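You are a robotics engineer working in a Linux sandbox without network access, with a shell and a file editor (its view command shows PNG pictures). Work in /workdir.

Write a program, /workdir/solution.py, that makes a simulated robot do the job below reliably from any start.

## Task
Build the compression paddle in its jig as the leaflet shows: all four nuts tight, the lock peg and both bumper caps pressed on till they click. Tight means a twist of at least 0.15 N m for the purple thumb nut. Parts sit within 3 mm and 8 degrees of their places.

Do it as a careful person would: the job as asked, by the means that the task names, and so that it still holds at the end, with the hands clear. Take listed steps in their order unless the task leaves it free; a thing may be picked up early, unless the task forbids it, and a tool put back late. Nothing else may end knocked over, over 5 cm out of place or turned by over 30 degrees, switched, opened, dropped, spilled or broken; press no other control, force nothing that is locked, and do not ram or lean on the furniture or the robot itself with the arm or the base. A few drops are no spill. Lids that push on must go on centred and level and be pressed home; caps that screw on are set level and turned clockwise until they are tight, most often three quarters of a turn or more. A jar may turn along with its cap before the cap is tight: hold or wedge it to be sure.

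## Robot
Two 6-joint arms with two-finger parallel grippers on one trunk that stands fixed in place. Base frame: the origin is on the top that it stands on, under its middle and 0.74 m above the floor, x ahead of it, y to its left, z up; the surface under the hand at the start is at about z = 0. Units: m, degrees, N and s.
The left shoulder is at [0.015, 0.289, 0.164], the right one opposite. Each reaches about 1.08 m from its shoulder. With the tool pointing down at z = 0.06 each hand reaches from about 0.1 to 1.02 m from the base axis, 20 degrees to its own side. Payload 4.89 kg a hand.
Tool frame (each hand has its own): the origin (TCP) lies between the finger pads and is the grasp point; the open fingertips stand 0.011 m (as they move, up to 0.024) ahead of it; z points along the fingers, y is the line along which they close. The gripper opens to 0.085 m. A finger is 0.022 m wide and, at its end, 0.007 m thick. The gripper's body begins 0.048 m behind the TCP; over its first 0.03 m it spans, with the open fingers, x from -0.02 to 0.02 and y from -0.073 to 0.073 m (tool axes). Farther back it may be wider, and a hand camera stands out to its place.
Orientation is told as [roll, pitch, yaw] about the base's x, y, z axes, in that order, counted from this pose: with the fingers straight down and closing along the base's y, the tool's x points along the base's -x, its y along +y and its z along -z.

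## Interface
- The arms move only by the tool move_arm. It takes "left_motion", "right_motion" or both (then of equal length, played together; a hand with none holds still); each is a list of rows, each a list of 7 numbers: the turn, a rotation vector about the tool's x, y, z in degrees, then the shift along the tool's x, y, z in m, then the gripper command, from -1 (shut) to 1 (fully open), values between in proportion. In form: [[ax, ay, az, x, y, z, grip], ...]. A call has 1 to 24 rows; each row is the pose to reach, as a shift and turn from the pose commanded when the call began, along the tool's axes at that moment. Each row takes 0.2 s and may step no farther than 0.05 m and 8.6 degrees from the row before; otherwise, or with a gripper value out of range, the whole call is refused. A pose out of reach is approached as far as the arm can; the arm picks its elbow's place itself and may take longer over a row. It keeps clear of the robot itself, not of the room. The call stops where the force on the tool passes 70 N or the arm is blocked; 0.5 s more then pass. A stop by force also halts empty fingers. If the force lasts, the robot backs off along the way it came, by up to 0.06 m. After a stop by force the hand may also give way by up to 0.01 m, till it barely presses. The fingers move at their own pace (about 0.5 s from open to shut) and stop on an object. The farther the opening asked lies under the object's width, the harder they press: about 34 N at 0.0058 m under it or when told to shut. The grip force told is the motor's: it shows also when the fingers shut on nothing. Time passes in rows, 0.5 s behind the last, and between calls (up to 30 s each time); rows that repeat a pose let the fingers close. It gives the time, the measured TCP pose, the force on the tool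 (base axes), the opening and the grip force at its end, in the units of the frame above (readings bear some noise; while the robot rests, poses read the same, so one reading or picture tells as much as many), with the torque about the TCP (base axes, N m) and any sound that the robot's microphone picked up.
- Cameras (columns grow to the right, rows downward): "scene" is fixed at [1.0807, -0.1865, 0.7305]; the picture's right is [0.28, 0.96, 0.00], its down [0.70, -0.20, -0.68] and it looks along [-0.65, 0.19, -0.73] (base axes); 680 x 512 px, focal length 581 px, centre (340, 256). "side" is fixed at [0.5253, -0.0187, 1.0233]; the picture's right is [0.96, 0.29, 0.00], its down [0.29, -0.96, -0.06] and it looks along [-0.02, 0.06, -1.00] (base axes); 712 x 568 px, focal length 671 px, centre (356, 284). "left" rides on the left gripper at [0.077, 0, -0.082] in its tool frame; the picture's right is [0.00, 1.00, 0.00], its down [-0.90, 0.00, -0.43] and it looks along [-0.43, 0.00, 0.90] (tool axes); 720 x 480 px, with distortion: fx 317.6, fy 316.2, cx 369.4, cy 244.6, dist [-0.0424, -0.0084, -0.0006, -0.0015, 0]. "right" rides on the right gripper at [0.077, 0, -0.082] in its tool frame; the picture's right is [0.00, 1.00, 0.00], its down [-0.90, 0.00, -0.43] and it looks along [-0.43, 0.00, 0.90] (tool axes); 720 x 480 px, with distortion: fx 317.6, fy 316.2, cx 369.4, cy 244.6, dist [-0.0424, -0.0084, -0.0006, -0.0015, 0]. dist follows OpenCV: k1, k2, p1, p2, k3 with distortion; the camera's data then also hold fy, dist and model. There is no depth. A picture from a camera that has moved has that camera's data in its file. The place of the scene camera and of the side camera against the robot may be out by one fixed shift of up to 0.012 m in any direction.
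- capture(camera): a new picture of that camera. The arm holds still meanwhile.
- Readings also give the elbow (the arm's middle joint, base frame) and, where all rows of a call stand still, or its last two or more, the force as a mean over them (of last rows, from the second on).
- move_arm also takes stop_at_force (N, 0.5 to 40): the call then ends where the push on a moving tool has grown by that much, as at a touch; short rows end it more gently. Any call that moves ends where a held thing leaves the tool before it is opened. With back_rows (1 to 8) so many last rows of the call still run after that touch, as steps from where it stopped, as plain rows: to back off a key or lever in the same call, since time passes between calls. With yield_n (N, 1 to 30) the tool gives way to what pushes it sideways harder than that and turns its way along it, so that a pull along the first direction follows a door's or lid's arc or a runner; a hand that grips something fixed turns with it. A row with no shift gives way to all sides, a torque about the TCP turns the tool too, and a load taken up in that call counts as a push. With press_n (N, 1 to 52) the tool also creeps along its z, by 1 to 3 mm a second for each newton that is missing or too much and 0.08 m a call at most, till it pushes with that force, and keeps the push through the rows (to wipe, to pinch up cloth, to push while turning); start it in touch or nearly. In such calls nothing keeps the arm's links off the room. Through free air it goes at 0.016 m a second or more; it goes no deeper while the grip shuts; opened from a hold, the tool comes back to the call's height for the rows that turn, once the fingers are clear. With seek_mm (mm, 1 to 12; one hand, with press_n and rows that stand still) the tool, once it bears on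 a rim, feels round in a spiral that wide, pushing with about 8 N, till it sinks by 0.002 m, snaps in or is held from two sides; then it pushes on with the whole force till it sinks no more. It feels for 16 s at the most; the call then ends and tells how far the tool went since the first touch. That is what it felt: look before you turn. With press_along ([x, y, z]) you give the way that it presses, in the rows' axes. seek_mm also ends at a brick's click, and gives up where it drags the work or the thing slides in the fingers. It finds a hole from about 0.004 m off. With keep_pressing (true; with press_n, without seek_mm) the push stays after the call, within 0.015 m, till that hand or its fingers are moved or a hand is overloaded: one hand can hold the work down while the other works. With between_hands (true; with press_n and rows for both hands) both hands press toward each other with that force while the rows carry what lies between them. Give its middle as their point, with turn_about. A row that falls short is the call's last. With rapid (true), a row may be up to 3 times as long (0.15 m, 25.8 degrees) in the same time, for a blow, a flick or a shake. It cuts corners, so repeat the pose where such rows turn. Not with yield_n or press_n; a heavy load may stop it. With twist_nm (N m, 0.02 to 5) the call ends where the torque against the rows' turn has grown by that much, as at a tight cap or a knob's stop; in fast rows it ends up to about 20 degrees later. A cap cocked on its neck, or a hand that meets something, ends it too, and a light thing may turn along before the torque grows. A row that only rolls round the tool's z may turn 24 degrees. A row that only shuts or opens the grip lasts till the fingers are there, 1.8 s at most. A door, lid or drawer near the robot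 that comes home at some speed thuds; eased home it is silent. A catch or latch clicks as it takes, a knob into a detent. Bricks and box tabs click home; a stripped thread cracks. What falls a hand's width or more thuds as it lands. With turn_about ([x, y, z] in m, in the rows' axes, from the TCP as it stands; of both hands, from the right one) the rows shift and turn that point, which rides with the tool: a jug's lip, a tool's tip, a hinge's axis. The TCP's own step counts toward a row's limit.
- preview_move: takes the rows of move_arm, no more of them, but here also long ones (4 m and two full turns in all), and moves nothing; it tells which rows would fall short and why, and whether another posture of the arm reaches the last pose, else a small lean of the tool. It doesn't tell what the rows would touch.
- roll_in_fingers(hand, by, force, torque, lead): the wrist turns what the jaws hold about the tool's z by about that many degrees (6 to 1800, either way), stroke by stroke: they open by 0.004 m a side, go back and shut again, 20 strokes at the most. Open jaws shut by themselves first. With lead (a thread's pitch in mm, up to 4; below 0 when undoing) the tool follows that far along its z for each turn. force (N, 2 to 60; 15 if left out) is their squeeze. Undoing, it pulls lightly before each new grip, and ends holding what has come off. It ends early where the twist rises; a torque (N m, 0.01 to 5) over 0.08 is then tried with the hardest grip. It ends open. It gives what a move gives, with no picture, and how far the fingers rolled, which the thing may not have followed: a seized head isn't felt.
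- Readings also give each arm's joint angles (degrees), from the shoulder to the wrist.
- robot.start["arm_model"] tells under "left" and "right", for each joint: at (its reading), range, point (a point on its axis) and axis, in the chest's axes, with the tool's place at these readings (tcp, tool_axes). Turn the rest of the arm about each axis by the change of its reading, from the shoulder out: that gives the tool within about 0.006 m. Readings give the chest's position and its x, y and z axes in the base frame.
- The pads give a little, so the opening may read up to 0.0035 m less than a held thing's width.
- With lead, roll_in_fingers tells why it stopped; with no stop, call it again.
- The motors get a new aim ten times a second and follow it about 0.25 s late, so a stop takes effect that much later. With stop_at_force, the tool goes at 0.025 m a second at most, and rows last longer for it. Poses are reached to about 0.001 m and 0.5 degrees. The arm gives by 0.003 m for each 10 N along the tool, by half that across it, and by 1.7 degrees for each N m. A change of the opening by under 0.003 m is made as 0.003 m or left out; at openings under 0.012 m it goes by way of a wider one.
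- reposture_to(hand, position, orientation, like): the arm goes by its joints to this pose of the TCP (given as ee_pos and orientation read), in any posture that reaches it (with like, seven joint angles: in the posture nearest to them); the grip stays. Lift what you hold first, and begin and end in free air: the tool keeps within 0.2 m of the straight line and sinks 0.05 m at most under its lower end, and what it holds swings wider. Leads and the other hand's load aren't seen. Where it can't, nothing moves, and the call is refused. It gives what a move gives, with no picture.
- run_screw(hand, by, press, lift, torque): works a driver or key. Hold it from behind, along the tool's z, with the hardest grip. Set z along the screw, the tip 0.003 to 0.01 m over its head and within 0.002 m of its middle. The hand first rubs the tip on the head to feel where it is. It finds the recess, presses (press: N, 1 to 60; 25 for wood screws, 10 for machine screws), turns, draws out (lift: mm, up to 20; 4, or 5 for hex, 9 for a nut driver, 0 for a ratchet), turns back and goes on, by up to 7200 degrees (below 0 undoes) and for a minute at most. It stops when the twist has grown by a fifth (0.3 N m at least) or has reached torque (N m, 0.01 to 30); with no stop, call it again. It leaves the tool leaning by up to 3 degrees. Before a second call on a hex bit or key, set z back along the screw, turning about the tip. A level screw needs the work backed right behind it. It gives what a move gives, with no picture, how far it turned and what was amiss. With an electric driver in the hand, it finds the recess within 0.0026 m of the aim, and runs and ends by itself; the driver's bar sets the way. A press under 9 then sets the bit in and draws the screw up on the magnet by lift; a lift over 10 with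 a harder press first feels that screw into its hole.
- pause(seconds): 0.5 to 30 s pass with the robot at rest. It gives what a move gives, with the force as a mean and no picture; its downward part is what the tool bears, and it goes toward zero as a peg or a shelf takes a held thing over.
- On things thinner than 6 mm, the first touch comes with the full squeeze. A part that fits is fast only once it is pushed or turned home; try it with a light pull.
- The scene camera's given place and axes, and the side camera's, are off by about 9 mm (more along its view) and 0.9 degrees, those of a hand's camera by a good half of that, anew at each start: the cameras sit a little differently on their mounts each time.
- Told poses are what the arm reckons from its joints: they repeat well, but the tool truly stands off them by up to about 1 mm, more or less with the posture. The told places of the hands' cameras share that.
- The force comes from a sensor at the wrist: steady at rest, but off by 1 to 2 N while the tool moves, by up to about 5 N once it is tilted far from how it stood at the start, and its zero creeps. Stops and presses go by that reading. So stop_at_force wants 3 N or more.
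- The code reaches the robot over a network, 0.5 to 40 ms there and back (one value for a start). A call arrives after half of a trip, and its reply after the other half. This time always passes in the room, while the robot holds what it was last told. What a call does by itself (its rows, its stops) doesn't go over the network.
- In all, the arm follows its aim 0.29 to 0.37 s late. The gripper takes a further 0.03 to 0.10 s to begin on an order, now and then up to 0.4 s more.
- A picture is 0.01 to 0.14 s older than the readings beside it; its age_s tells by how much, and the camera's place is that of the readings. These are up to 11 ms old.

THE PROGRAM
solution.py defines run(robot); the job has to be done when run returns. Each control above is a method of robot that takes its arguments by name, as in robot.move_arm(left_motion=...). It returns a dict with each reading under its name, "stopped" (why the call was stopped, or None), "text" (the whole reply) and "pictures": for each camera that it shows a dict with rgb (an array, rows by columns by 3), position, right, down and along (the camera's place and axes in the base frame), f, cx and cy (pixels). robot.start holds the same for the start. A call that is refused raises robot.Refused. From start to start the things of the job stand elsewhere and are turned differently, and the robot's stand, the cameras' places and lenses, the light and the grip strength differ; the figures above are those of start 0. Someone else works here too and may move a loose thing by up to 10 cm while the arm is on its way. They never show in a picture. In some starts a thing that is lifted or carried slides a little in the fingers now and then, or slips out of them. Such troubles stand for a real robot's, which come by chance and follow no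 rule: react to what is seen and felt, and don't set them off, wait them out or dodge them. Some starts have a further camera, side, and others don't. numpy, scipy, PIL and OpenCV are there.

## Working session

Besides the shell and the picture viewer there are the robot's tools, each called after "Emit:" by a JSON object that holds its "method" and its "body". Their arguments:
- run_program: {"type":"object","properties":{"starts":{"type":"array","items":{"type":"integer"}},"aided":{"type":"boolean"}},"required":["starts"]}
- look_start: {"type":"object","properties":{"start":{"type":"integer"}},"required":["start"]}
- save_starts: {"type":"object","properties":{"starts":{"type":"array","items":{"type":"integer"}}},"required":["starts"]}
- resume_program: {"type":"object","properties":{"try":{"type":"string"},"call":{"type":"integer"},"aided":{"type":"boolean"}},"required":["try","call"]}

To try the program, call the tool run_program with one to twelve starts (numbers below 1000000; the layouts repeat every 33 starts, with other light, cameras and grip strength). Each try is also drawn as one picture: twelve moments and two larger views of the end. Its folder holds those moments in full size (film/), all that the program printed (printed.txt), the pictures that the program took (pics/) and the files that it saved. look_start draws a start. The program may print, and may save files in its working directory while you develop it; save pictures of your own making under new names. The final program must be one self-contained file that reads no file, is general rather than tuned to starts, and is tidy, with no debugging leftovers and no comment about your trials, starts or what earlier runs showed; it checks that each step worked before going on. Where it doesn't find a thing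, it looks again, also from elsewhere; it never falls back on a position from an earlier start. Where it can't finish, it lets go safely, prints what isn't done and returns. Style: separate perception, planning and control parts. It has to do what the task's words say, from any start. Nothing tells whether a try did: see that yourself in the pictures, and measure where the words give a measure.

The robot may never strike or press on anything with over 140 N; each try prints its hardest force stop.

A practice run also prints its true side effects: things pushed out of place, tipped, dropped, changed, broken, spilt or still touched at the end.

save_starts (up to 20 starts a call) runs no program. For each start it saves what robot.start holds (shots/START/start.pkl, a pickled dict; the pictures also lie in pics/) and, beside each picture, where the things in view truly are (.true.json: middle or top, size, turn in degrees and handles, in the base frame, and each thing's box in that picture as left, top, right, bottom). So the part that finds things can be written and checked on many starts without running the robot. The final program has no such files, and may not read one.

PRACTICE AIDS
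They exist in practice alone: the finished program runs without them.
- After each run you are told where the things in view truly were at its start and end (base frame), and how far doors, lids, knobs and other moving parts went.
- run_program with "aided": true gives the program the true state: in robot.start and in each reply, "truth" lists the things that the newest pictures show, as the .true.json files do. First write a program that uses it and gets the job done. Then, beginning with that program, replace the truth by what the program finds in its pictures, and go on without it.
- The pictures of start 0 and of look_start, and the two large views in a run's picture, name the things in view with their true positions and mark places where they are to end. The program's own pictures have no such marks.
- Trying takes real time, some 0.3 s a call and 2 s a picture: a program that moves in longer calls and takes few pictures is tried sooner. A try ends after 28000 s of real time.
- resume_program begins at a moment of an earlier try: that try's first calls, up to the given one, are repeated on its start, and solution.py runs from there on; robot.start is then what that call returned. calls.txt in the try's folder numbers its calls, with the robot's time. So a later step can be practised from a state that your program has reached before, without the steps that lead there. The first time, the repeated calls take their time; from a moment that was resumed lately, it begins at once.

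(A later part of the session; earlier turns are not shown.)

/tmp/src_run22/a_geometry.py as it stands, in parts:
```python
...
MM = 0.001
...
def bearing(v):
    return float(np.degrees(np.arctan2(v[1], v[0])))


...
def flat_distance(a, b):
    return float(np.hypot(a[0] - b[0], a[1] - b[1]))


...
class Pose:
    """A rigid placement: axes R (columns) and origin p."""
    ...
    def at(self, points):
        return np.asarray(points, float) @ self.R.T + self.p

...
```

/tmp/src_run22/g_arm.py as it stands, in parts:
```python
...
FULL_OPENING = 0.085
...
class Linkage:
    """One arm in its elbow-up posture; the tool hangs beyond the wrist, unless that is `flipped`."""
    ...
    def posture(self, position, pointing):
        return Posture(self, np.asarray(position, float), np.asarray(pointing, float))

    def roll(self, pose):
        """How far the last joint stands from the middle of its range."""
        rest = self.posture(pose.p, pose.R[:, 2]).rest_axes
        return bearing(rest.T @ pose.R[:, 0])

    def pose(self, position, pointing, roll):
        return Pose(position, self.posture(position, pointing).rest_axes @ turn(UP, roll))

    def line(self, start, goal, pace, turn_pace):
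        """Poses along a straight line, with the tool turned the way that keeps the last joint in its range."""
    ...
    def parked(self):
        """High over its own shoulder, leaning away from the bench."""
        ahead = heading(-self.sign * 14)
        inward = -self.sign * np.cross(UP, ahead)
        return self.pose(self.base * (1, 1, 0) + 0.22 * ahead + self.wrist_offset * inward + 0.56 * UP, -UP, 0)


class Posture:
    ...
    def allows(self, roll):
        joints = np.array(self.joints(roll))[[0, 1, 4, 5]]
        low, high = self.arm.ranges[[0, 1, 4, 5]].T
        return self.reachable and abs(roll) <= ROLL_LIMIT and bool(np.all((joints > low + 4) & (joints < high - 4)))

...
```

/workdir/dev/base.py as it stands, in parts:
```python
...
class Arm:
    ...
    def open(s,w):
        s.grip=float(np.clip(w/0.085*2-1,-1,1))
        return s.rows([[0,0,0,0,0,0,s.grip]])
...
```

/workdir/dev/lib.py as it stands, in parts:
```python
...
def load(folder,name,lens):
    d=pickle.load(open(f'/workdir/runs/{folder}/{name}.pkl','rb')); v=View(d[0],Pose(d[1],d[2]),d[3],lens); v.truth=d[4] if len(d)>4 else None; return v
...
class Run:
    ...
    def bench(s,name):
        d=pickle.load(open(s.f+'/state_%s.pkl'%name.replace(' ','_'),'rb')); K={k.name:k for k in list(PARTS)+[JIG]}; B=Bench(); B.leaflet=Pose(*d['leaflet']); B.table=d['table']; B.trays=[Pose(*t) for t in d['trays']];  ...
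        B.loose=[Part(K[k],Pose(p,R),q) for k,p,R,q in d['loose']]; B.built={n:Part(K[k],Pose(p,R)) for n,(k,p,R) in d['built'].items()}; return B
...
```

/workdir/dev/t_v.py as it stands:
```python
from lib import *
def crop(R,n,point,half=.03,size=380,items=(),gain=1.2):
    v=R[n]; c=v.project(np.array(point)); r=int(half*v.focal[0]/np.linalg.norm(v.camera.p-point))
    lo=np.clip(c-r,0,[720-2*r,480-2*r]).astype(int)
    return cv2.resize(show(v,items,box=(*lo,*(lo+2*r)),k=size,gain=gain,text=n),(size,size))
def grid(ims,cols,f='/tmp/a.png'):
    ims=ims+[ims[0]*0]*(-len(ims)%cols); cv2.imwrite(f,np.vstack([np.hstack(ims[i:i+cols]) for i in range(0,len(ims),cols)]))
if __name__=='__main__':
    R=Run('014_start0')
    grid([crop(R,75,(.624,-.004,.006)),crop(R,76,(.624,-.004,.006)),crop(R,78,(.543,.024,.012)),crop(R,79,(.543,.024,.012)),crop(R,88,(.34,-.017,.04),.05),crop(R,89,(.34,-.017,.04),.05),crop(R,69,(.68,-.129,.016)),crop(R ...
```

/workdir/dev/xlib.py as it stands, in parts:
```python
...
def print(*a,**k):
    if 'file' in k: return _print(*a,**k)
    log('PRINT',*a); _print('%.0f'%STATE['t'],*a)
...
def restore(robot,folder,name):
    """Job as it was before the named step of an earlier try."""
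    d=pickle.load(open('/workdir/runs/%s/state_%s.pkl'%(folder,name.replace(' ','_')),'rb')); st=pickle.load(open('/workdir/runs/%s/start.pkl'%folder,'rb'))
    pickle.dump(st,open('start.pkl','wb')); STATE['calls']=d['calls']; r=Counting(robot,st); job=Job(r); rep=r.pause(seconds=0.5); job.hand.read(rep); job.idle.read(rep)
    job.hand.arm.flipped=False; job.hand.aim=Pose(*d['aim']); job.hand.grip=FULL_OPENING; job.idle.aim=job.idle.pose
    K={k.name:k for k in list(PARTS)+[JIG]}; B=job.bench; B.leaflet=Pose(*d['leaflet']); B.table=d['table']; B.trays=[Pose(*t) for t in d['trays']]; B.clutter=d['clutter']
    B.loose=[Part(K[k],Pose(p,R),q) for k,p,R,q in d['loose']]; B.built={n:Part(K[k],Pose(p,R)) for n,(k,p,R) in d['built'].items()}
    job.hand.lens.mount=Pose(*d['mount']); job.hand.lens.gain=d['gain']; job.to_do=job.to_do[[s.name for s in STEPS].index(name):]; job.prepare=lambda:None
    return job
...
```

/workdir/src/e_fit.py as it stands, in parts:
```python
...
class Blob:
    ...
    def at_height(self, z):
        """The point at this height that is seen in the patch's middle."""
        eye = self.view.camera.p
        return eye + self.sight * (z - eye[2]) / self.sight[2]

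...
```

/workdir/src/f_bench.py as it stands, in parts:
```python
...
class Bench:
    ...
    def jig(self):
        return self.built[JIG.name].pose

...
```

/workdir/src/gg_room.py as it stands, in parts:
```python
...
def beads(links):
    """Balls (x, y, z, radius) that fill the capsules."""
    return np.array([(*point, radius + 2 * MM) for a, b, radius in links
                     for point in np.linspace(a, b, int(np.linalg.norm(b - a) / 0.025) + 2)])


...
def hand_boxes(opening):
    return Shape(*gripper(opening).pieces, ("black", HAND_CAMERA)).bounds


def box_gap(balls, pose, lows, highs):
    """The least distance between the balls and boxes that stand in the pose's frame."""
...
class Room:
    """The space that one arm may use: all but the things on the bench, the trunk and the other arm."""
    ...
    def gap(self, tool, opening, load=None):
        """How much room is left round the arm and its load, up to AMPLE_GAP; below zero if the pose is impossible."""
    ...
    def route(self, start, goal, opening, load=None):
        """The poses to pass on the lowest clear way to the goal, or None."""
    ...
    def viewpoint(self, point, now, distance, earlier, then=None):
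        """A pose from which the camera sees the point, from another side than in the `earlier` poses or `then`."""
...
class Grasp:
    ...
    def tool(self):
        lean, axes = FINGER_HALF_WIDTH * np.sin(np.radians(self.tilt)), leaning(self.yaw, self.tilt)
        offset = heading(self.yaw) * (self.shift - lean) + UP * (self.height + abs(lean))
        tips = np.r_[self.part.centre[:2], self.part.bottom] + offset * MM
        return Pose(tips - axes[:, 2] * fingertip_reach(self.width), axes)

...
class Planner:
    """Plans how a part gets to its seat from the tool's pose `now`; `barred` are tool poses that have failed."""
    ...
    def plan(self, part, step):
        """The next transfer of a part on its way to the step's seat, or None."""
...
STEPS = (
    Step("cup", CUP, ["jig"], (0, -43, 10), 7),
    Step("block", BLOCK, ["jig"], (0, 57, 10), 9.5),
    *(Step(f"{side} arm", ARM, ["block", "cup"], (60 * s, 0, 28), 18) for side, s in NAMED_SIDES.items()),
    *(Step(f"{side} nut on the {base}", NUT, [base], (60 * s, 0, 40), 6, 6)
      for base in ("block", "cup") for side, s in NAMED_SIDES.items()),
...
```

Emit:
{"method": "run_program", "body": {"starts": [99,100,103,104,106,108,112,117,119,120,121,122], "aided": true}}

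```text
start 99: the program ran to its end; ended at 1429 s after 409 calls; force stops 0; side effects: none; picture: runs/024_start99/film.png
truly, at the start (base frame, m): black paddle jig middle [0.387, -0.049, 0.018], turned 56.0 degrees; grey carrier block middle [0.504, -0.26, 0.027], turned 135.0 degrees; clear spot cup middle [0.143, 0.09, 0.027], turned 136.0 degrees; silver side arm middle [0.544, -0.199, 0.014], turned -135.0 degrees; red coding pin middle [0.624, -0.004, 0.006], turned 132.0 degrees; silver side arm middle [0.585, -0.158, 0.014], turned -135.0 degrees; yellow coding pin middle [0.68, -0.129, 0.016], turned 143.0 degrees; purple thumb nut middle [0.265, 0.121, 0.011], turned 136.0 degrees; purple thumb nut middle [0.184, 0.264, 0.011], turned -35.0 degrees; purple thumb nut middle [0.312, 0.17, 0.011], turned 136.0 degrees; purple thumb nut middle [0.22, 0.29, 0.011], turned -110.0 degrees; teal bumper cap middle [0.741, -0.227, 0.007], turned -81.0 degrees; teal bumper cap middle [0.679, -0.084, 0.007], turned 128.0 degrees; steel lock peg middle [0.211, 0.222, 0.013], turned -10.0 degrees; paddle arm tray middle [0.573, -0.191, 0.006], turned 135.0 degrees; paddle leaflet middle [0.197, -0.214, 0.133], turned 134.0 degrees
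truly, at the end (base frame, m): black paddle jig middle [0.386, -0.049, 0.018], turned 56.0 degrees; grey carrier block middle [0.338, -0.017, 0.033], turned 56.0 degrees; clear spot cup middle [0.421, -0.073, 0.033], turned -124.0 degrees; silver side arm middle [0.358, -0.103, 0.048], turned 55.0 degrees; red coding pin middle [0.322, -0.041, 0.039], turned 177.0 degrees; silver side arm middle [0.426, -0.004, 0.048], turned 55.0 degrees; yellow coding pin middle [0.355, 0.008, 0.039], turned 139.0 degrees; purple thumb nut middle [0.305, -0.066, 0.057], turned 24.0 degrees; purple thumb nut middle [0.388, -0.122, 0.057], turned -54.0 degrees; purple thumb nut middle [0.372, 0.033, 0.057], turned -170.0 degrees; purple thumb nut middle [0.455, -0.023, 0.057], turned 147.0 degrees; teal bumper cap middle [0.482, -0.043, 0.057], turned -54.0 degrees; teal bumper cap middle [0.414, -0.141, 0.057], turned 76.0 degrees; steel lock peg middle [0.338, -0.017, 0.053], turned -89.0 degrees; paddle leaflet middle [0.197, -0.214, 0.133], turned 134.0 degrees; paddle arm tray middle [0.573, -0.191, 0.006], turned 135.0 degrees
1429 The paddle is built.

start 100: the program ran to its end; ended at 1266 s after 344 calls; force stops 0; side effects: none; picture: runs/024_start100/film.png
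truly, at the start (base frame, m): black paddle jig middle [0.333, -0.073, 0.018], turned -148.0 degrees; grey carrier block middle [0.469, -0.288, 0.027], turned 131.0 degrees; clear spot cup middle [0.11, 0.061, 0.027], turned 134.0 degrees; silver side arm middle [0.514, -0.23, 0.014], turned -139.0 degrees; red coding pin middle [0.596, -0.144, 0.016], turned 50.0 degrees; silver side arm middle [0.558, -0.192, 0.014], turned -139.0 degrees; yellow coding pin middle [0.425, 0.057, 0.012], turned 37.0 degrees; purple thumb nut middle [0.232, 0.089, 0.011], turned 134.0 degrees; purple thumb nut middle [0.17, 0.158, 0.011], turned 158.0 degrees; purple thumb nut middle [0.281, 0.136, 0.011], turned 134.0 degrees; purple thumb nut middle [0.247, 0.209, 0.011], turned -104.0 degrees; teal bumper cap middle [0.709, -0.28, 0.007], turned -131.0 degrees; teal bumper cap middle [0.631, -0.128, 0.011], turned -162.0 degrees; steel lock peg middle [0.06, 0.135, 0.013], turned -26.0 degrees; paddle leaflet middle [0.163, -0.247, 0.133], turned 135.0 degrees
truly, at the end (base frame, m): black paddle jig middle [0.334, -0.073, 0.018], turned -148.0 degrees; grey carrier block middle [0.365, -0.122, 0.033], turned -148.0 degrees; clear spot cup middle [0.311, -0.037, 0.033], turned -148.0 degrees; silver side arm middle [0.381, -0.035, 0.048], turned -146.0 degrees; red coding pin middle [0.391, -0.105, 0.039], turned -7.0 degrees; silver side arm middle [0.28, -0.099, 0.048], turned -147.0 degrees; yellow coding pin middle [0.34, -0.138, 0.039], turned 24.0 degrees; purple thumb nut middle [0.416, -0.089, 0.057], turned 30.0 degrees; purple thumb nut middle [0.362, -0.005, 0.057], turned 126.0 degrees; purple thumb nut middle [0.315, -0.154, 0.057], turned -142.0 degrees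; purple thumb nut middle [0.26, -0.069, 0.057], turned -64.0 degrees; teal bumper cap middle [0.243, -0.042, 0.057], turned -143.0 degrees; teal bumper cap middle [0.343, 0.021, 0.057], turned -112.0 degrees; steel lock peg middle [0.366, -0.122, 0.053], turned 38.0 degrees; paddle leaflet middle [0.163, -0.247, 0.133], turned 135.0 degrees; paddle cup tray middle [0.168, 0.119, 0.006], turned 134.0 degrees
1266 The paddle is built.

start 103: the program ran to its end; ended at 1275 s after 341 calls; force stops 0; side effects: none; picture: runs/024_start103/film.png
truly, at the start (base frame, m): black paddle jig middle [0.355, -0.083, 0.018], turned 49.0 degrees; grey carrier block middle [0.468, -0.295, 0.027], turned 135.0 degrees; clear spot cup middle [0.126, 0.069, 0.027], turned 135.0 degrees; silver side arm middle [0.508, -0.234, 0.014], turned -135.0 degrees; red coding pin middle [0.574, -0.045, 0.012], turned -168.0 degrees; silver side arm middle [0.549, -0.193, 0.014], turned -135.0 degrees; yellow coding pin middle [0.421, 0.095, 0.012], turned 27.0 degrees; purple thumb nut middle [0.248, 0.098, 0.011], turned 135.0 degrees; purple thumb nut middle [0.264, 0.178, 0.011], turned -39.0 degrees; purple thumb nut middle [0.296, 0.146, 0.011], turned 135.0 degrees; purple thumb nut middle [0.312, 0.219, 0.007], turned 45.0 degrees; teal bumper cap middle [0.622, -0.267, 0.011], turned 176.0 degrees; teal bumper cap middle [0.511, -0.025, 0.007], turned -137.0 degrees; steel lock peg middle [0.183, 0.139, 0.013], turned 161.0 degrees; paddle leaflet middle [0.163, -0.246, 0.133], turned 135.0 degrees; paddle arm tray middle [0.537, -0.226, 0.006], turned 135.0 degrees
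truly, at the end (base frame, m): black paddle jig middle [0.355, -0.083, 0.018], turned 49.0 degrees; grey carrier block middle [0.312, -0.046, 0.033], turned 49.0 degrees; clear spot cup middle [0.387, -0.111, 0.033], turned -131.0 degrees; silver side arm middle [0.322, -0.134, 0.048], turned 50.0 degrees; red coding pin middle [0.292, -0.069, 0.039], turned -164.0 degrees; silver side arm middle [0.4, -0.043, 0.048], turned 49.0 degrees; yellow coding pin middle [0.331, -0.023, 0.039], turned 17.0 degrees; purple thumb nut middle [0.273, -0.091, 0.057], turned 53.0 degrees; purple thumb nut middle [0.347, -0.156, 0.057], turned -5.0 degrees; purple thumb nut middle [0.351, 0.0, 0.057], turned -155.0 degrees; purple thumb nut middle [0.426, -0.066, 0.057], turned -13.0 degrees; teal bumper cap middle [0.451, -0.088, 0.057], turned -180.0 degrees; teal bumper cap middle [0.374, -0.177, 0.057], turned -120.0 degrees; steel lock peg middle [0.312, -0.046, 0.053], turned 51.0 degrees; paddle leaflet middle [0.163, -0.246, 0.133], turned 135.0 degrees; paddle arm tray middle [0.537, -0.226, 0.006], turned 135.0 degrees
1275 The paddle is built.

start 104: the program ran to its end; ended at 1227 s after 343 calls; force stops 0; side effects: none; picture: runs/024_start104/film.png
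truly, at the start (base frame, m): black paddle jig middle [0.354, -0.056, 0.018], turned 135.0 degrees; grey carrier block middle [0.455, -0.3, 0.027], turned 132.0 degrees; clear spot cup middle [0.116, 0.053, 0.027], turned 137.0 degrees; silver side arm middle [0.498, -0.241, 0.014], turned -138.0 degrees; red coding pin middle [0.397, 0.091, 0.012], turned -91.0 degrees; silver side arm middle [0.541, -0.202, 0.014], turned -138.0 degrees; yellow coding pin middle [0.611, -0.188, 0.016], turned 37.0 degrees; purple thumb nut middle [0.237, 0.086, 0.011], turned 137.0 degrees; purple thumb nut middle [0.133, 0.13, 0.011], turned -41.0 degrees; purple thumb nut middle [0.284, 0.136, 0.011], turned 137.0 degrees; purple thumb nut middle [0.21, 0.243, 0.011], turned -13.0 degrees; teal bumper cap middle [0.697, -0.171, 0.007], turned -114.0 degrees; teal bumper cap middle [0.511, -0.012, 0.007], turned 59.0 degrees; steel lock peg middle [0.156, 0.232, 0.013], turned 60.0 degrees; paddle leaflet middle [0.175, -0.261, 0.133], turned 134.0 degrees; paddle arm tray middle [0.527, -0.235, 0.006], turned 132.0 degrees
truly, at the end (base frame, m): black paddle jig middle [0.353, -0.056, 0.018], turned 135.0 degrees; grey carrier block middle [0.313, -0.097, 0.033], turned 135.0 degrees; clear spot cup middle [0.385, -0.027, 0.033], turned 135.0 degrees; silver side arm middle [0.402, -0.094, 0.048], turned 134.0 degrees; red coding pin middle [0.335, -0.119, 0.039], turned -167.0 degrees; silver side arm middle [0.318, -0.009, 0.048], turned 134.0 degrees; yellow coding pin middle [0.292, -0.076, 0.039], turned -39.0 degrees; purple thumb nut middle [0.356, -0.14, 0.057], turned -134.0 degrees; purple thumb nut middle [0.427, -0.07, 0.057], turned -81.0 degrees; purple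 thumb nut middle [0.271, -0.055, 0.057], turned 102.0 degrees; purple thumb nut middle [0.343, 0.015, 0.057], turned -89.0 degrees; teal bumper cap middle [0.366, 0.038, 0.057], turned -116.0 degrees; teal bumper cap middle [0.451, -0.047, 0.057], turned 58.0 degrees; steel lock peg middle [0.314, -0.098, 0.053], turned -67.0 degrees; paddle leaflet middle [0.175, -0.261, 0.133], turned 134.0 degrees; paddle cup tray middle [0.172, 0.113, 0.006], turned 137.0 degrees
1227 The paddle is built.

start 106: the program ran to its end; ended at 590 s after 155 calls; force stops 0; side effects: none; picture: runs/024_start106/film.png
truly, at the start (base frame, m): black paddle jig middle [0.389, -0.021, 0.018], turned 135.0 degrees; grey carrier block middle [0.504, -0.26, 0.027], turned 135.0 degrees; clear spot cup middle [0.128, 0.131, 0.027], turned 156.0 degrees; silver side arm middle [0.544, -0.199, 0.014], turned -135.0 degrees; red coding pin middle [0.477, 0.073, 0.012], turned -72.0 degrees; silver side arm middle [0.585, -0.158, 0.014], turned -135.0 degrees; yellow coding pin middle [0.595, -0.088, 0.016], turned -6.0 degrees; purple thumb nut middle [0.273, 0.121, 0.011], turned 131.0 degrees; purple thumb nut middle [0.246, 0.279, 0.011], turned -12.0 degrees; purple thumb nut middle [0.324, 0.165, 0.011], turned 131.0 degrees; purple thumb nut middle [0.301, 0.24, 0.011], turned -70.0 degrees; teal bumper cap middle [0.709, -0.315, 0.007], turned -142.0 degrees; teal bumper cap middle [0.459, 0.147, 0.007], turned -66.0 degrees; steel lock peg middle [0.351, 0.249, 0.009], turned 122.0 degrees; paddle arm tray middle [0.573, -0.191, 0.006], turned 135.0 degrees
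truly, at the end (base frame, m): black paddle jig middle [0.389, -0.021, 0.018], turned 135.0 degrees; grey carrier block middle [0.349, -0.062, 0.033], turned 135.0 degrees; clear spot cup middle [0.419, 0.009, 0.033], turned -45.0 degrees; silver side arm middle [0.436, -0.058, 0.048], turned 135.0 degrees; red coding pin middle [0.477, 0.073, 0.012], turned -72.0 degrees; silver side arm middle [0.352, 0.027, 0.048], turned 135.0 degrees; yellow coding pin middle [0.595, -0.088, 0.016], turned -6.0 degrees; purple thumb nut middle [0.391, -0.104, 0.057], turned 99.0 degrees; purple thumb nut middle [0.246, 0.279, 0.011], turned -12.0 degrees; purple thumb nut middle [0.324, 0.165, 0.011], turned 131.0 degrees; purple thumb nut middle [0.301, 0.24, 0.011], turned -70.0 degrees; teal bumper cap middle [0.709, -0.315, 0.007], turned -142.0 degrees; teal bumper cap middle [0.459, 0.147, 0.007], turned -66.0 degrees; steel lock peg middle [0.351, 0.249, 0.009], turned 122.0 degrees; paddle leaflet middle [0.22, -0.237, 0.133], turned 134.0 degrees; paddle arm tray middle [0.573, -0.191, 0.006], turned 135.0 degrees
420 right nut on the block: there is no clear way
426 right nut on the block: there is no clear way
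463 right nut on the block: there is no clear way
476 right nut on the block: there is no clear way
489 right nut on the block: there is no clear way
527 right nut on the block: there is no clear way
544 right nut on the block: there is no clear way
558 right nut on the block: there is no clear way
558 Stopping: the right nut on the block did not succeed in 8 attempts
590 Not done: right nut on the block, left nut on the cup, right nut on the cup, yellow pin, red pin, lock peg, left cap, right cap

start 108: the program ran to its end; ended at 1270 s after 361 calls; force stops 0; side effects: none; picture: runs/024_start108/film.png
truly, at the start (base frame, m): black paddle jig middle [0.354, -0.056, 0.018], turned 135.0 degrees; grey carrier block middle [0.497, -0.314, 0.027], turned 132.0 degrees; clear spot cup middle [0.118, 0.054, 0.027], turned 135.0 degrees; silver side arm middle [0.541, -0.255, 0.014], turned -138.0 degrees; red coding pin middle [0.482, 0.027, 0.012], turned 23.0 degrees; silver side arm middle [0.584, -0.216, 0.014], turned -138.0 degrees; yellow coding pin middle [0.444, 0.037, 0.012], turned -69.0 degrees; purple thumb nut middle [0.24, 0.082, 0.011], turned 135.0 degrees; purple thumb nut middle [0.129, 0.182, 0.011], turned 49.0 degrees; purple thumb nut middle [0.289, 0.13, 0.011], turned 135.0 degrees; purple thumb nut middle [0.218, 0.209, 0.011], turned -158.0 degrees; teal bumper cap middle [0.706, -0.209, 0.011], turned -173.0 degrees; teal bumper cap middle [0.583, -0.129, 0.011], turned -163.0 degrees; steel lock peg middle [0.277, 0.262, 0.009], turned 119.0 degrees; paddle leaflet middle [0.172, -0.255, 0.133], turned 135.0 degrees; paddle arm tray middle [0.57, -0.248, 0.006], turned 132.0 degrees
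truly, at the end (base frame, m): black paddle jig middle [0.353, -0.057, 0.018], turned 135.0 degrees; grey carrier block middle [0.313, -0.098, 0.033], turned 135.0 degrees; clear spot cup middle [0.385, -0.028, 0.033], turned 135.0 degrees; silver side arm middle [0.402, -0.094, 0.048], turned 135.0 degrees; red coding pin middle [0.335, -0.119, 0.039], turned 68.0 degrees; silver side arm middle [0.317, -0.009, 0.048], turned 134.0 degrees; yellow coding pin middle [0.292, -0.076, 0.039], turned -129.0 degrees; purple thumb nut middle [0.356, -0.14, 0.057], turned -136.0 degrees; purple thumb nut middle [0.342, 0.015, 0.057], turned 76.0 degrees; purple thumb nut middle [0.271, -0.055, 0.057], turned -149.0 degrees; purple thumb nut middle [0.427, -0.07, 0.057], turned 161.0 degrees; teal bumper cap middle [0.366, 0.038, 0.057], turned -174.0 degrees; teal bumper cap middle [0.45, -0.046, 0.057], turned 166.0 degrees; steel lock peg middle [0.314, -0.098, 0.054], turned -7.0 degrees; paddle leaflet middle [0.172, -0.255, 0.133], turned 135.0 degrees; paddle cup tray middle [0.176, 0.111, 0.006], turned 135.0 degrees
1270 The paddle is built.

start 112: the program ran to its end; ended at 1401 s after 401 calls; force stops 0; side effects: none; picture: runs/024_start112/film.png
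truly, at the start (base frame, m): black paddle jig middle [0.354, -0.056, 0.018], turned 135.0 degrees; grey carrier block middle [0.468, -0.295, 0.027], turned 135.0 degrees; clear spot cup middle [0.126, 0.066, 0.027], turned 130.0 degrees; silver side arm middle [0.508, -0.234, 0.014], turned -135.0 degrees; red coding pin middle [0.48, 0.037, 0.012], turned -146.0 degrees; silver side arm middle [0.549, -0.193, 0.014], turned -135.0 degrees; yellow coding pin middle [0.594, -0.175, 0.016], turned -81.0 degrees; purple thumb nut middle [0.251, 0.084, 0.011], turned 130.0 degrees; purple thumb nut middle [0.226, 0.255, 0.011], turned 27.0 degrees; purple thumb nut middle [0.303, 0.128, 0.011], turned 130.0 degrees; purple thumb nut middle [0.147, 0.156, 0.011], turned -4.0 degrees; teal bumper cap middle [0.742, -0.266, 0.007], turned -148.0 degrees; teal bumper cap middle [0.518, -0.009, 0.007], turned 15.0 degrees; steel lock peg middle [0.063, 0.126, 0.013], turned -70.0 degrees; paddle leaflet middle [0.159, -0.245, 0.133], turned 133.0 degrees; paddle arm tray middle [0.537, -0.226, 0.006], turned 135.0 degrees
truly, at the end (base frame, m): black paddle jig middle [0.29, -0.093, 0.018], turned 136.0 degrees; grey carrier block middle [0.25, -0.135, 0.033], turned 136.0 degrees; clear spot cup middle [0.32, -0.064, 0.033], turned 136.0 degrees; silver side arm middle [0.339, -0.13, 0.048], turned 136.0 degrees; red coding pin middle [0.272, -0.156, 0.039], turned -115.0 degrees; silver side arm middle [0.253, -0.047, 0.048], turned 135.0 degrees; yellow coding pin middle [0.229, -0.114, 0.039], turned -125.0 degrees; purple thumb nut middle [0.294, -0.176, 0.057], turned 175.0 degrees; purple thumb nut middle [0.277, -0.022, 0.057], turned 10.0 degrees; purple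 thumb nut middle [0.207, -0.093, 0.057], turned 49.0 degrees; purple thumb nut middle [0.364, -0.105, 0.057], turned -36.0 degrees; teal bumper cap middle [0.301, 0.001, 0.057], turned 152.0 degrees; teal bumper cap middle [0.386, -0.081, 0.057], turned 1.0 degrees; steel lock peg middle [0.25, -0.135, 0.053], turned 6.0 degrees; paddle leaflet middle [0.159, -0.245, 0.133], turned 133.0 degrees; paddle cup tray middle [0.189, 0.119, 0.006], turned 130.0 degrees
1401 The paddle is built.

start 117: the program ran to its end; ended at 1302 s after 366 calls; force stops 0; side effects: none; picture: runs/024_start117/film.png
truly, at the start (base frame, m): black paddle jig middle [0.418, -0.002, 0.018], turned -53.0 degrees; grey carrier block middle [0.505, -0.254, 0.027], turned 137.0 degrees; clear spot cup middle [0.182, 0.141, 0.027], turned -59.0 degrees; silver side arm middle [0.544, -0.191, 0.014], turned -133.0 degrees; red coding pin middle [0.664, -0.094, 0.016], turned 89.0 degrees; silver side arm middle [0.584, -0.149, 0.014], turned -133.0 degrees; yellow coding pin middle [0.516, 0.096, 0.012], turned 39.0 degrees; purple thumb nut middle [0.307, 0.137, 0.011], turned 137.0 degrees; purple thumb nut middle [0.291, 0.288, 0.011], turned 85.0 degrees; purple thumb nut middle [0.353, 0.187, 0.011], turned 137.0 degrees; purple thumb nut middle [0.229, 0.235, 0.011], turned 77.0 degrees; teal bumper cap middle [0.774, -0.225, 0.007], turned -97.0 degrees; teal bumper cap middle [0.632, -0.134, 0.011], turned 42.0 degrees; steel lock peg middle [0.201, 0.237, 0.013], turned -47.0 degrees; paddle arm tray middle [0.573, -0.183, 0.006], turned 137.0 degrees; paddle leaflet middle [0.208, -0.261, 0.133], turned 123.0 degrees
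truly, at the end (base frame, m): black paddle jig middle [0.418, -0.002, 0.018], turned -52.0 degrees; grey carrier block middle [0.463, 0.033, 0.033], turned 128.0 degrees; clear spot cup middle [0.385, -0.029, 0.033], turned -52.0 degrees; silver side arm middle [0.449, -0.055, 0.048], turned -52.0 degrees; red coding pin middle [0.445, 0.057, 0.039], turned 158.0 degrees; silver side arm middle [0.375, 0.04, 0.048], turned -51.0 degrees; yellow coding pin middle [0.481, 0.009, 0.039], turned 137.0 degrees; purple thumb nut middle [0.426, 0.08, 0.057], turned 8.0 degrees; purple thumb nut middle [0.422, -0.076, 0.057], turned 128.0 degrees; purple thumb nut middle [0.5, -0.015, 0.057], turned 58.0 degrees; purple thumb nut middle [0.348, 0.019, 0.057], turned 40.0 degrees; teal bumper cap middle [0.396, -0.097, 0.057], turned -149.0 degrees; teal bumper cap middle [0.322, -0.003, 0.057], turned 35.0 degrees; steel lock peg middle [0.463, 0.033, 0.053], turned -33.0 degrees; paddle leaflet middle [0.208, -0.261, 0.133], turned 123.0 degrees; paddle arm tray middle [0.573, -0.183, 0.006], turned 137.0 degrees
1302 The paddle is built.

start 119: the program ran to its end; ended at 1252 s after 353 calls; force stops 0; side effects: none; picture: runs/024_start119/film.png
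truly, at the start (base frame, m): black paddle jig middle [0.354, -0.056, 0.018], turned 135.0 degrees; grey carrier block middle [0.462, -0.3, 0.027], turned 132.0 degrees; clear spot cup middle [0.094, 0.082, 0.027], turned 132.0 degrees; silver side arm middle [0.506, -0.241, 0.014], turned -138.0 degrees; red coding pin middle [0.608, -0.063, 0.012], turned -117.0 degrees; silver side arm middle [0.549, -0.202, 0.014], turned -138.0 degrees; yellow coding pin middle [0.637, -0.18, 0.016], turned 38.0 degrees; purple thumb nut middle [0.24, 0.091, 0.011], turned 132.0 degrees; purple thumb nut middle [0.279, 0.246, 0.007], turned -126.0 degrees; purple thumb nut middle [0.29, 0.136, 0.011], turned 132.0 degrees; purple thumb nut middle [0.118, 0.173, 0.011], turned -161.0 degrees; teal bumper cap middle [0.608, -0.3, 0.011], turned -124.0 degrees; teal bumper cap middle [0.464, 0.035, 0.007], turned 5.0 degrees; steel lock peg middle [0.151, 0.216, 0.013], turned 57.0 degrees; paddle leaflet middle [0.177, -0.26, 0.133], turned 134.0 degrees; paddle arm tray middle [0.535, -0.235, 0.006], turned 132.0 degrees
truly, at the end (base frame, m): black paddle jig middle [0.353, -0.055, 0.018], turned 136.0 degrees; grey carrier block middle [0.313, -0.097, 0.033], turned 136.0 degrees; clear spot cup middle [0.384, -0.025, 0.033], turned 135.0 degrees; silver side arm middle [0.402, -0.093, 0.048], turned 135.0 degrees; red coding pin middle [0.335, -0.118, 0.039], turned 168.0 degrees; silver side arm middle [0.317, -0.008, 0.048], turned 134.0 degrees; yellow coding pin middle [0.292, -0.075, 0.039], turned 3.0 degrees; purple thumb nut middle [0.356, -0.139, 0.057], turned 101.0 degrees; purple thumb nut middle [0.427, -0.068, 0.057], turned -62.0 degrees; purple thumb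 nut middle [0.271, -0.055, 0.057], turned -174.0 degrees; purple thumb nut middle [0.341, 0.017, 0.057], turned -162.0 degrees; teal bumper cap middle [0.366, 0.039, 0.057], turned -63.0 degrees; teal bumper cap middle [0.45, -0.045, 0.057], turned 21.0 degrees; steel lock peg middle [0.314, -0.097, 0.054], turned -59.0 degrees; paddle leaflet middle [0.177, -0.26, 0.133], turned 134.0 degrees; paddle cup tray middle [0.177, 0.124, 0.006], turned 132.0 degrees
1252 The paddle is built.

start 120: the program ran to its end; ended at 1247 s after 355 calls; force stops 0; side effects: none; picture: runs/024_start120/film.png
truly, at the start (base frame, m): black paddle jig middle [0.347, -0.08, 0.018], turned -50.0 degrees; grey carrier block middle [0.46, -0.31, 0.027], turned 134.0 degrees; clear spot cup middle [0.13, 0.05, 0.027], turned 133.0 degrees; silver side arm middle [0.501, -0.25, 0.014], turned -136.0 degrees; red coding pin middle [0.467, -0.015, 0.012], turned 17.0 degrees; silver side arm middle [0.543, -0.21, 0.014], turned -136.0 degrees; yellow coding pin middle [0.627, -0.171, 0.016], turned -104.0 degrees; purple thumb nut middle [0.253, 0.075, 0.011], turned 133.0 degrees; purple thumb nut middle [0.221, 0.241, 0.011], turned 63.0 degrees; purple thumb nut middle [0.303, 0.121, 0.011], turned 133.0 degrees; purple thumb nut middle [0.139, 0.161, 0.011], turned -23.0 degrees; teal bumper cap middle [0.722, -0.293, 0.007], turned 8.0 degrees; teal bumper cap middle [0.677, -0.14, 0.007], turned -173.0 degrees; steel lock peg middle [0.064, 0.121, 0.013], turned -136.0 degrees; paddle leaflet middle [0.174, -0.259, 0.133], turned 134.0 degrees; paddle arm tray middle [0.531, -0.243, 0.006], turned 134.0 degrees
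truly, at the end (base frame, m): black paddle jig middle [0.347, -0.08, 0.018], turned -50.0 degrees; grey carrier block middle [0.391, -0.043, 0.033], turned 130.0 degrees; clear spot cup middle [0.314, -0.106, 0.033], turned 130.0 degrees; silver side arm middle [0.303, -0.037, 0.048], turned -50.0 degrees; red coding pin middle [0.372, -0.02, 0.039], turned -33.0 degrees; silver side arm middle [0.379, -0.13, 0.048], turned -51.0 degrees; yellow coding pin middle [0.41, -0.066, 0.039], turned -109.0 degrees; purple thumb nut middle [0.353, 0.003, 0.057], turned -4.0 degrees; purple thumb nut middle [0.352, -0.152, 0.057], turned 21.0 degrees; purple thumb nut middle [0.43, -0.089, 0.057], turned 58.0 degrees; purple thumb nut middle [0.276, -0.06, 0.057], turned -58.0 degrees; teal bumper cap middle [0.326, -0.173, 0.057], turned -27.0 degrees; teal bumper cap middle [0.251, -0.081, 0.057], turned 169.0 degrees; steel lock peg middle [0.392, -0.044, 0.054], turned -32.0 degrees; paddle leaflet middle [0.174, -0.259, 0.133], turned 134.0 degrees; paddle cup tray middle [0.19, 0.106, 0.006], turned 133.0 degrees
1247 The paddle is built.

start 121: the program ran to its end; ended at 1317 s after 363 calls; force stops 0; side effects: none; picture: runs/024_start121/film.png
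truly, at the start (base frame, m): black paddle jig middle [0.354, -0.056, 0.018], turned 135.0 degrees; grey carrier block middle [0.468, -0.295, 0.027], turned 135.0 degrees; clear spot cup middle [0.094, 0.071, 0.027], turned -49.0 degrees; silver side arm middle [0.508, -0.234, 0.014], turned -135.0 degrees; red coding pin middle [0.471, 0.02, 0.012], turned 19.0 degrees; silver side arm middle [0.549, -0.193, 0.014], turned -135.0 degrees; yellow coding pin middle [0.658, -0.163, 0.016], turned -179.0 degrees; purple thumb nut middle [0.254, 0.095, 0.011], turned 140.0 degrees; purple thumb nut middle [0.141, 0.14, 0.011], turned 22.0 degrees; purple thumb nut middle [0.298, 0.147, 0.011], turned 140.0 degrees; purple thumb nut middle [0.215, 0.244, 0.011], turned -41.0 degrees; teal bumper cap middle [0.669, -0.352, 0.007], turned -58.0 degrees; teal bumper cap middle [0.647, -0.125, 0.007], turned -140.0 degrees; steel lock peg middle [0.264, 0.169, 0.013], turned 143.0 degrees; paddle leaflet middle [0.221, -0.266, 0.133], turned 132.0 degrees; paddle arm tray middle [0.537, -0.226, 0.006], turned 135.0 degrees
truly, at the end (base frame, m): black paddle jig middle [0.353, -0.056, 0.018], turned 135.0 degrees; grey carrier block middle [0.314, -0.097, 0.033], turned 135.0 degrees; clear spot cup middle [0.384, -0.027, 0.033], turned -45.0 degrees; silver side arm middle [0.402, -0.093, 0.048], turned 135.0 degrees; red coding pin middle [0.335, -0.118, 0.039], turned 94.0 degrees; silver side arm middle [0.317, -0.01, 0.048], turned 135.0 degrees; yellow coding pin middle [0.292, -0.075, 0.039], turned -134.0 degrees; purple thumb nut middle [0.356, -0.139, 0.057], turned -130.0 degrees; purple thumb nut middle [0.427, -0.069, 0.057], turned 79.0 degrees; purple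 thumb nut middle [0.271, -0.055, 0.057], turned 94.0 degrees; purple thumb nut middle [0.342, 0.016, 0.057], turned -85.0 degrees; teal bumper cap middle [0.364, 0.038, 0.057], turned -101.0 degrees; teal bumper cap middle [0.449, -0.045, 0.057], turned -141.0 degrees; steel lock peg middle [0.314, -0.097, 0.053], turned -23.0 degrees; paddle leaflet middle [0.221, -0.266, 0.133], turned 132.0 degrees; paddle cup tray middle [0.188, 0.119, 0.006], turned 140.0 degrees
1317 The paddle is built.

start 122: the program ran to its end; ended at 1327 s after 371 calls; force stops 0; side effects: none; picture: runs/024_start122/film.png
truly, at the start (base frame, m): black paddle jig middle [0.354, -0.057, 0.018], turned 135.0 degrees; grey carrier block middle [0.473, -0.321, 0.027], turned 139.0 degrees; clear spot cup middle [0.121, 0.071, 0.027], turned 130.0 degrees; silver side arm middle [0.509, -0.257, 0.014], turned -131.0 degrees; red coding pin middle [0.643, -0.105, 0.012], turned -29.0 degrees; silver side arm middle [0.547, -0.213, 0.014], turned -131.0 degrees; yellow coding pin middle [0.508, 0.022, 0.012], turned -131.0 degrees; purple thumb nut middle [0.245, 0.088, 0.011], turned 130.0 degrees; purple thumb nut middle [0.203, 0.26, 0.011], turned -102.0 degrees; purple thumb nut middle [0.297, 0.132, 0.011], turned 130.0 degrees; purple thumb nut middle [0.16, 0.203, 0.011], turned -56.0 degrees; teal bumper cap middle [0.742, -0.215, 0.007], turned -61.0 degrees; teal bumper cap middle [0.553, -0.04, 0.007], turned 130.0 degrees; steel lock peg middle [0.169, 0.115, 0.013], turned -51.0 degrees; paddle leaflet middle [0.159, -0.242, 0.133], turned 135.0 degrees; paddle arm tray middle [0.538, -0.247, 0.006], turned 139.0 degrees
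truly, at the end (base frame, m): black paddle jig middle [0.353, -0.056, 0.018], turned 135.0 degrees; grey carrier block middle [0.313, -0.097, 0.033], turned 135.0 degrees; clear spot cup middle [0.384, -0.027, 0.033], turned 134.0 degrees; silver side arm middle [0.317, -0.009, 0.048], turned 134.0 degrees; red coding pin middle [0.334, -0.118, 0.039], turned -103.0 degrees; silver side arm middle [0.402, -0.094, 0.048], turned 135.0 degrees; yellow coding pin middle [0.292, -0.076, 0.039], turned -160.0 degrees; purple thumb nut middle [0.356, -0.139, 0.057], turned 98.0 degrees; purple thumb nut middle [0.342, 0.016, 0.057], turned -136.0 degrees; purple thumb nut middle [0.27, -0.055, 0.057], turned 97.0 degrees; purple thumb nut middle [0.426, -0.07, 0.057], turned -72.0 degrees; teal bumper cap middle [0.366, 0.038, 0.057], turned -91.0 degrees; teal bumper cap middle [0.45, -0.046, 0.057], turned 130.0 degrees; steel lock peg middle [0.313, -0.097, 0.053], turned 79.0 degrees; paddle leaflet middle [0.159, -0.242, 0.133], turned 135.0 degrees; paddle cup tray middle [0.184, 0.123, 0.006], turned 130.0 degrees
1327 The paddle is built.
```

```bash
cd /workdir; grep -H "PRINT" runs/024_start*/log.txt | grep -v "is built\|start106" | cut -c6-; grep -A70 "STEP right nut on the block" runs/024_start106/log.txt | cut -c1-200
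```

```text
 420.0 STEP right nut on the block loose 8 call 125
 420.0 PRINT right nut on the block: there is no clear way
 423.2   look 40 recover/look_round/look_at
 426.4   look 41 recover/look_round/look_at
 426.4 PRINT right nut on the block: there is no clear way
 459.5   look 42 recover/look_round/look_at
 462.7   look 43 recover/look_round/look_at
 462.7 PRINT right nut on the block: there is no clear way
 470.6   look 44 recover/look_round/look_at
 475.9   look 45 recover/look_round/look_at
 475.9 PRINT right nut on the block: there is no clear way
 483.6   look 46 recover/look_round/look_at
 488.8   look 47 recover/look_round/look_at
 488.8 PRINT right nut on the block: there is no clear way
 521.9   look 48 recover/look_round/look_at
 527.1   look 49 recover/look_round/look_at
 527.1 PRINT right nut on the block: there is no clear way
 540.6   look 50 recover/look_round/look_at
 543.8   look 51 recover/look_round/look_at
 543.8 PRINT right nut on the block: there is no clear way
 555.2   look 52 recover/look_round/look_at
 558.4   look 53 recover/look_round/look_at
 558.4 PRINT right nut on the block: there is no clear way
 558.4 PRINT Stopping: the right nut on the block did not succeed in 8 attempts
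 590.3 PRINT Not done: right nut on the block, left nut on the cup, right nut on the cup, yellow pin, red pin, lock peg, left cap, right cap
```

View /workdir/runs/024_start106/film.png

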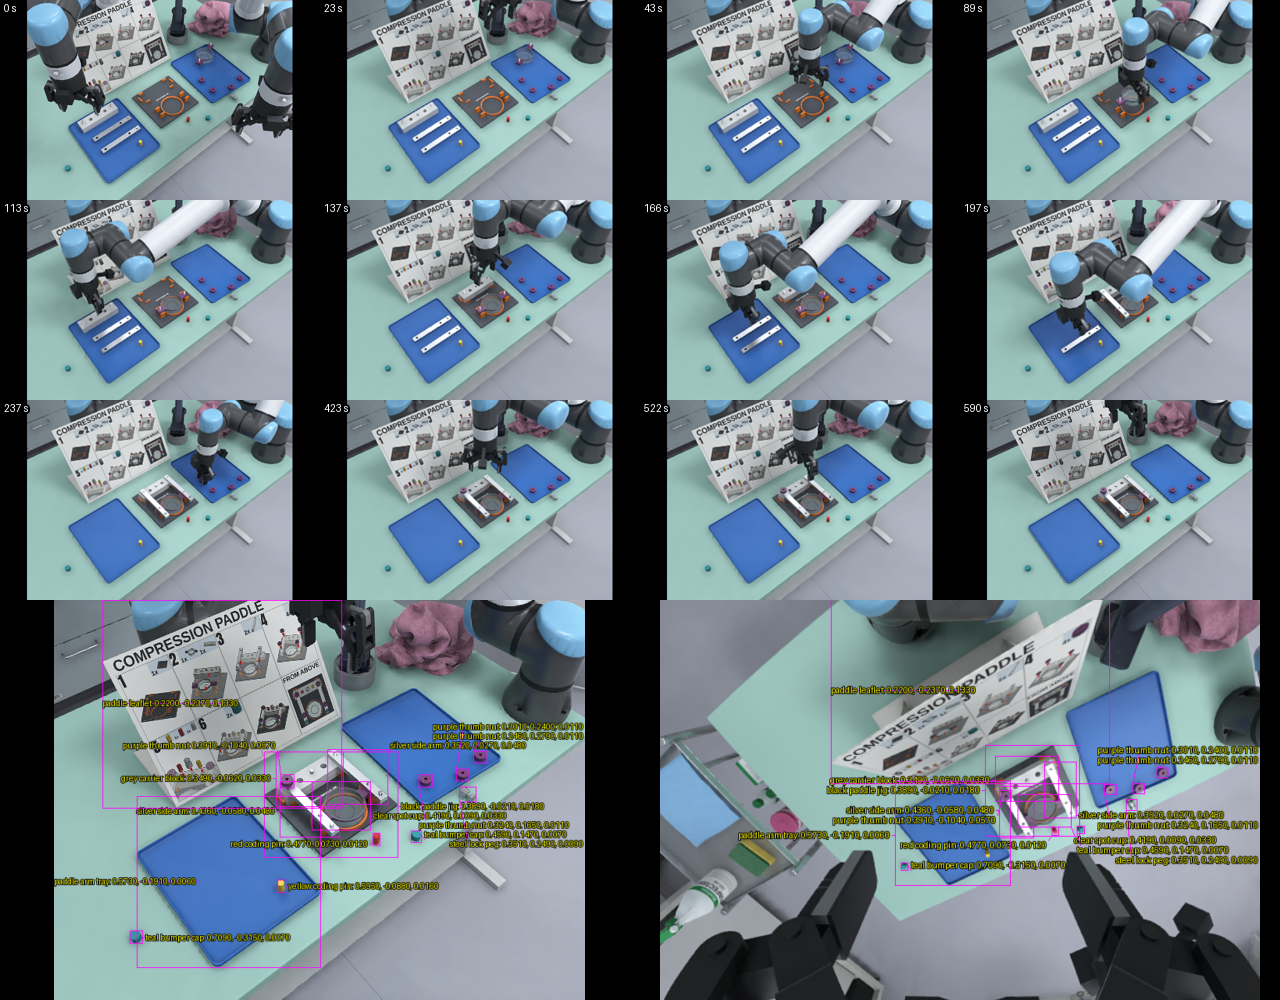

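```bash
cd /workdir/dev; cat > t_way.py <<'EOF'
from t_v import *
import time
run,step=sys.argv[1:3]
R=Run(run); B=R.bench(step); st=pickle.load(open(R.f+'/start.pkl','rb')); d=pickle.load(open(R.f+'/state_%s.pkl'%step.replace(' ','_'),'rb'))
arm=Linkage(st,'left'); arm.flipped=False; ra=Linkage(st,'right'); ra.flipped=False; pk=ra.parked()
links=ra.posture(pk.p,pk.R[:,2]).links()+[(pk.at([0,0,-.12]),pk.p,.06)]
aim=Pose(*d['aim']); S=[s for s in STEPS if s.name==step][0]
for p in B.loose: print(p.kind.name,p.centre*1000,'%.0f %.2f'%(p.pose.tilt,p.quality))
print('aim',aim.p,aim.yaw,arm.roll(aim),'clutter',len(B.clutter),B.clutter.min(0),B.clutter.max(0))
part=min((p for p in B.loose if p.kind is S.kind),key=lambda p:(not p.upright,flat_distance(p.centre,B.jig.p)))
room=Room(arm,B,links); t=time.time()
draft=Planner(Room(arm,B,links,part),aim,[]).plan(part,S); print('draft',draft and (draft.final,draft.grasp.tool.p,draft.grasp.yaw,draft.grasp.tilt),time.time()-t)
vp=room.viewpoint(part.centre,aim,.085,[],draft and draft.grasp.tool); print('vp',vp and (vp.p,vp.yaw,vp.tilt,arm.roll(vp),room.gap(vp,FULL_OPENING)))
print('gap start',room.gap(aim,FULL_OPENING)); print('route',room.route(aim,vp,FULL_OPENING))
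print([round(room.gap(p,FULL_OPENING)*1000) for p in arm.line(aim,vp,.015,8)])
EOF
python3 t_way.py 024_start106 'right nut on the block'
```

```text
nut [245.61 280.25  11.  ] 0 0.77
cap [457.96 148.04   7.  ] 0 0.81
red pin [475.92  74.46  12.  ] 0 0.63
cap [ 709.17 -314.11    7.  ] 0 0.91
yellow pin [594.91 -87.26  16.  ] 0 0.76
nut [324.28 165.92  11.  ] 0 0.70
nut [300.84 240.79  11.  ] 0 0.28
lock peg [349.17 248.29   8.87] 94 0.30
aim [ 0.39 -0.02  0.15] -7.016709298534876e-15 140.82811933534043 clutter 400 [-0.17  0.06  0.03] [0.02 0.27 0.09]
draft (True, array([0.32, 0.17, 0.03]), 180, 0) 0.554736852645874
vp (array([0.33, 0.2 , 0.09]), 75.0, 155.00000000000003, 109.3066165337052, 0.02)
gap start 0.019300763835494117
route None
[17, 15, 14, 12, 10, 9, 7, 6, 6, 6, 6, 8, 11, 14, 18, 20]
```

```bash
cd /workdir/dev; cat >> t_way.py <<'EOF'
def why(room,tool,opening):
    posture=room.arm.posture(tool.p,tool.R[:,2])
    if not posture.allows(bearing(posture.rest_axes.T@tool.R[:,0])): return 'reach bend %.0f'%posture.bend
    links=posture.links(); out={}
    for name,(tree,radius) in zip(['low','trunk','clutter','other','leaflet'],room.trees):
        for i,l in enumerate(links[2:],2):
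            m=beads([l]); out[name+str(i)]=(tree.query(m[:,:3])[0]-m[:,3]).min()-radius-4*MM
    for i,l in enumerate(links[:5]): out['own%d'%i]=box_gap(beads([l])+(0,0,0,6*MM),tool,*hand_boxes(round(opening,3)))
    out['hand']=box_gap(room.balls,tool,*hand_boxes(round(opening,3)))
    k=min(out,key=out.get); return '%s %.0f'%(k,out[k]*1000)
print([why(room,p,FULL_OPENING) for p in arm.line(aim,vp,.015,8)])
for h in (.2,.3):
    print(h,[why(room,p,FULL_OPENING) for p in arm.line(aim.at_height(h),vp.at_height(h),.03,16)])
print(B.clutter[B.clutter[:,0]>-.02]*1000)
EOF
python3 t_way.py 024_start106 'right nut on the block' | tail -n +14 | head -12 | cut -c1-600
```

```text
[17, 15, 14, 12, 10, 9, 7, 6, 6, 6, 6, 8, 11, 14, 18, 20]
['clutter2 17', 'clutter2 15', 'clutter2 14', 'clutter2 12', 'clutter2 10', 'clutter2 9', 'clutter2 7', 'clutter2 6', 'clutter2 6', 'clutter2 6', 'clutter2 6', 'clutter2 8', 'clutter2 11', 'clutter2 14', 'clutter2 18', 'own0 20']
0.2 ['clutter2 15', 'clutter2 12', 'clutter2 9', 'clutter2 6', 'clutter2 6', 'clutter2 8', 'clutter2 14', 'own0 20']
0.3 ['clutter2 15', 'clutter2 12', 'clutter2 9', 'clutter2 6', 'clutter2 6', 'clutter2 8', 'clutter2 14', 'own0 20']
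[[-14. 170.  30.]
 [-14. 182.  30.]
 [-14. 194.  30.]
 [-14. 206.  30.]
 [-14. 122.  60.]
 [-14. 134.  60.]
 [-14. 146.  60.]
 [-14. 158.  60.]
```

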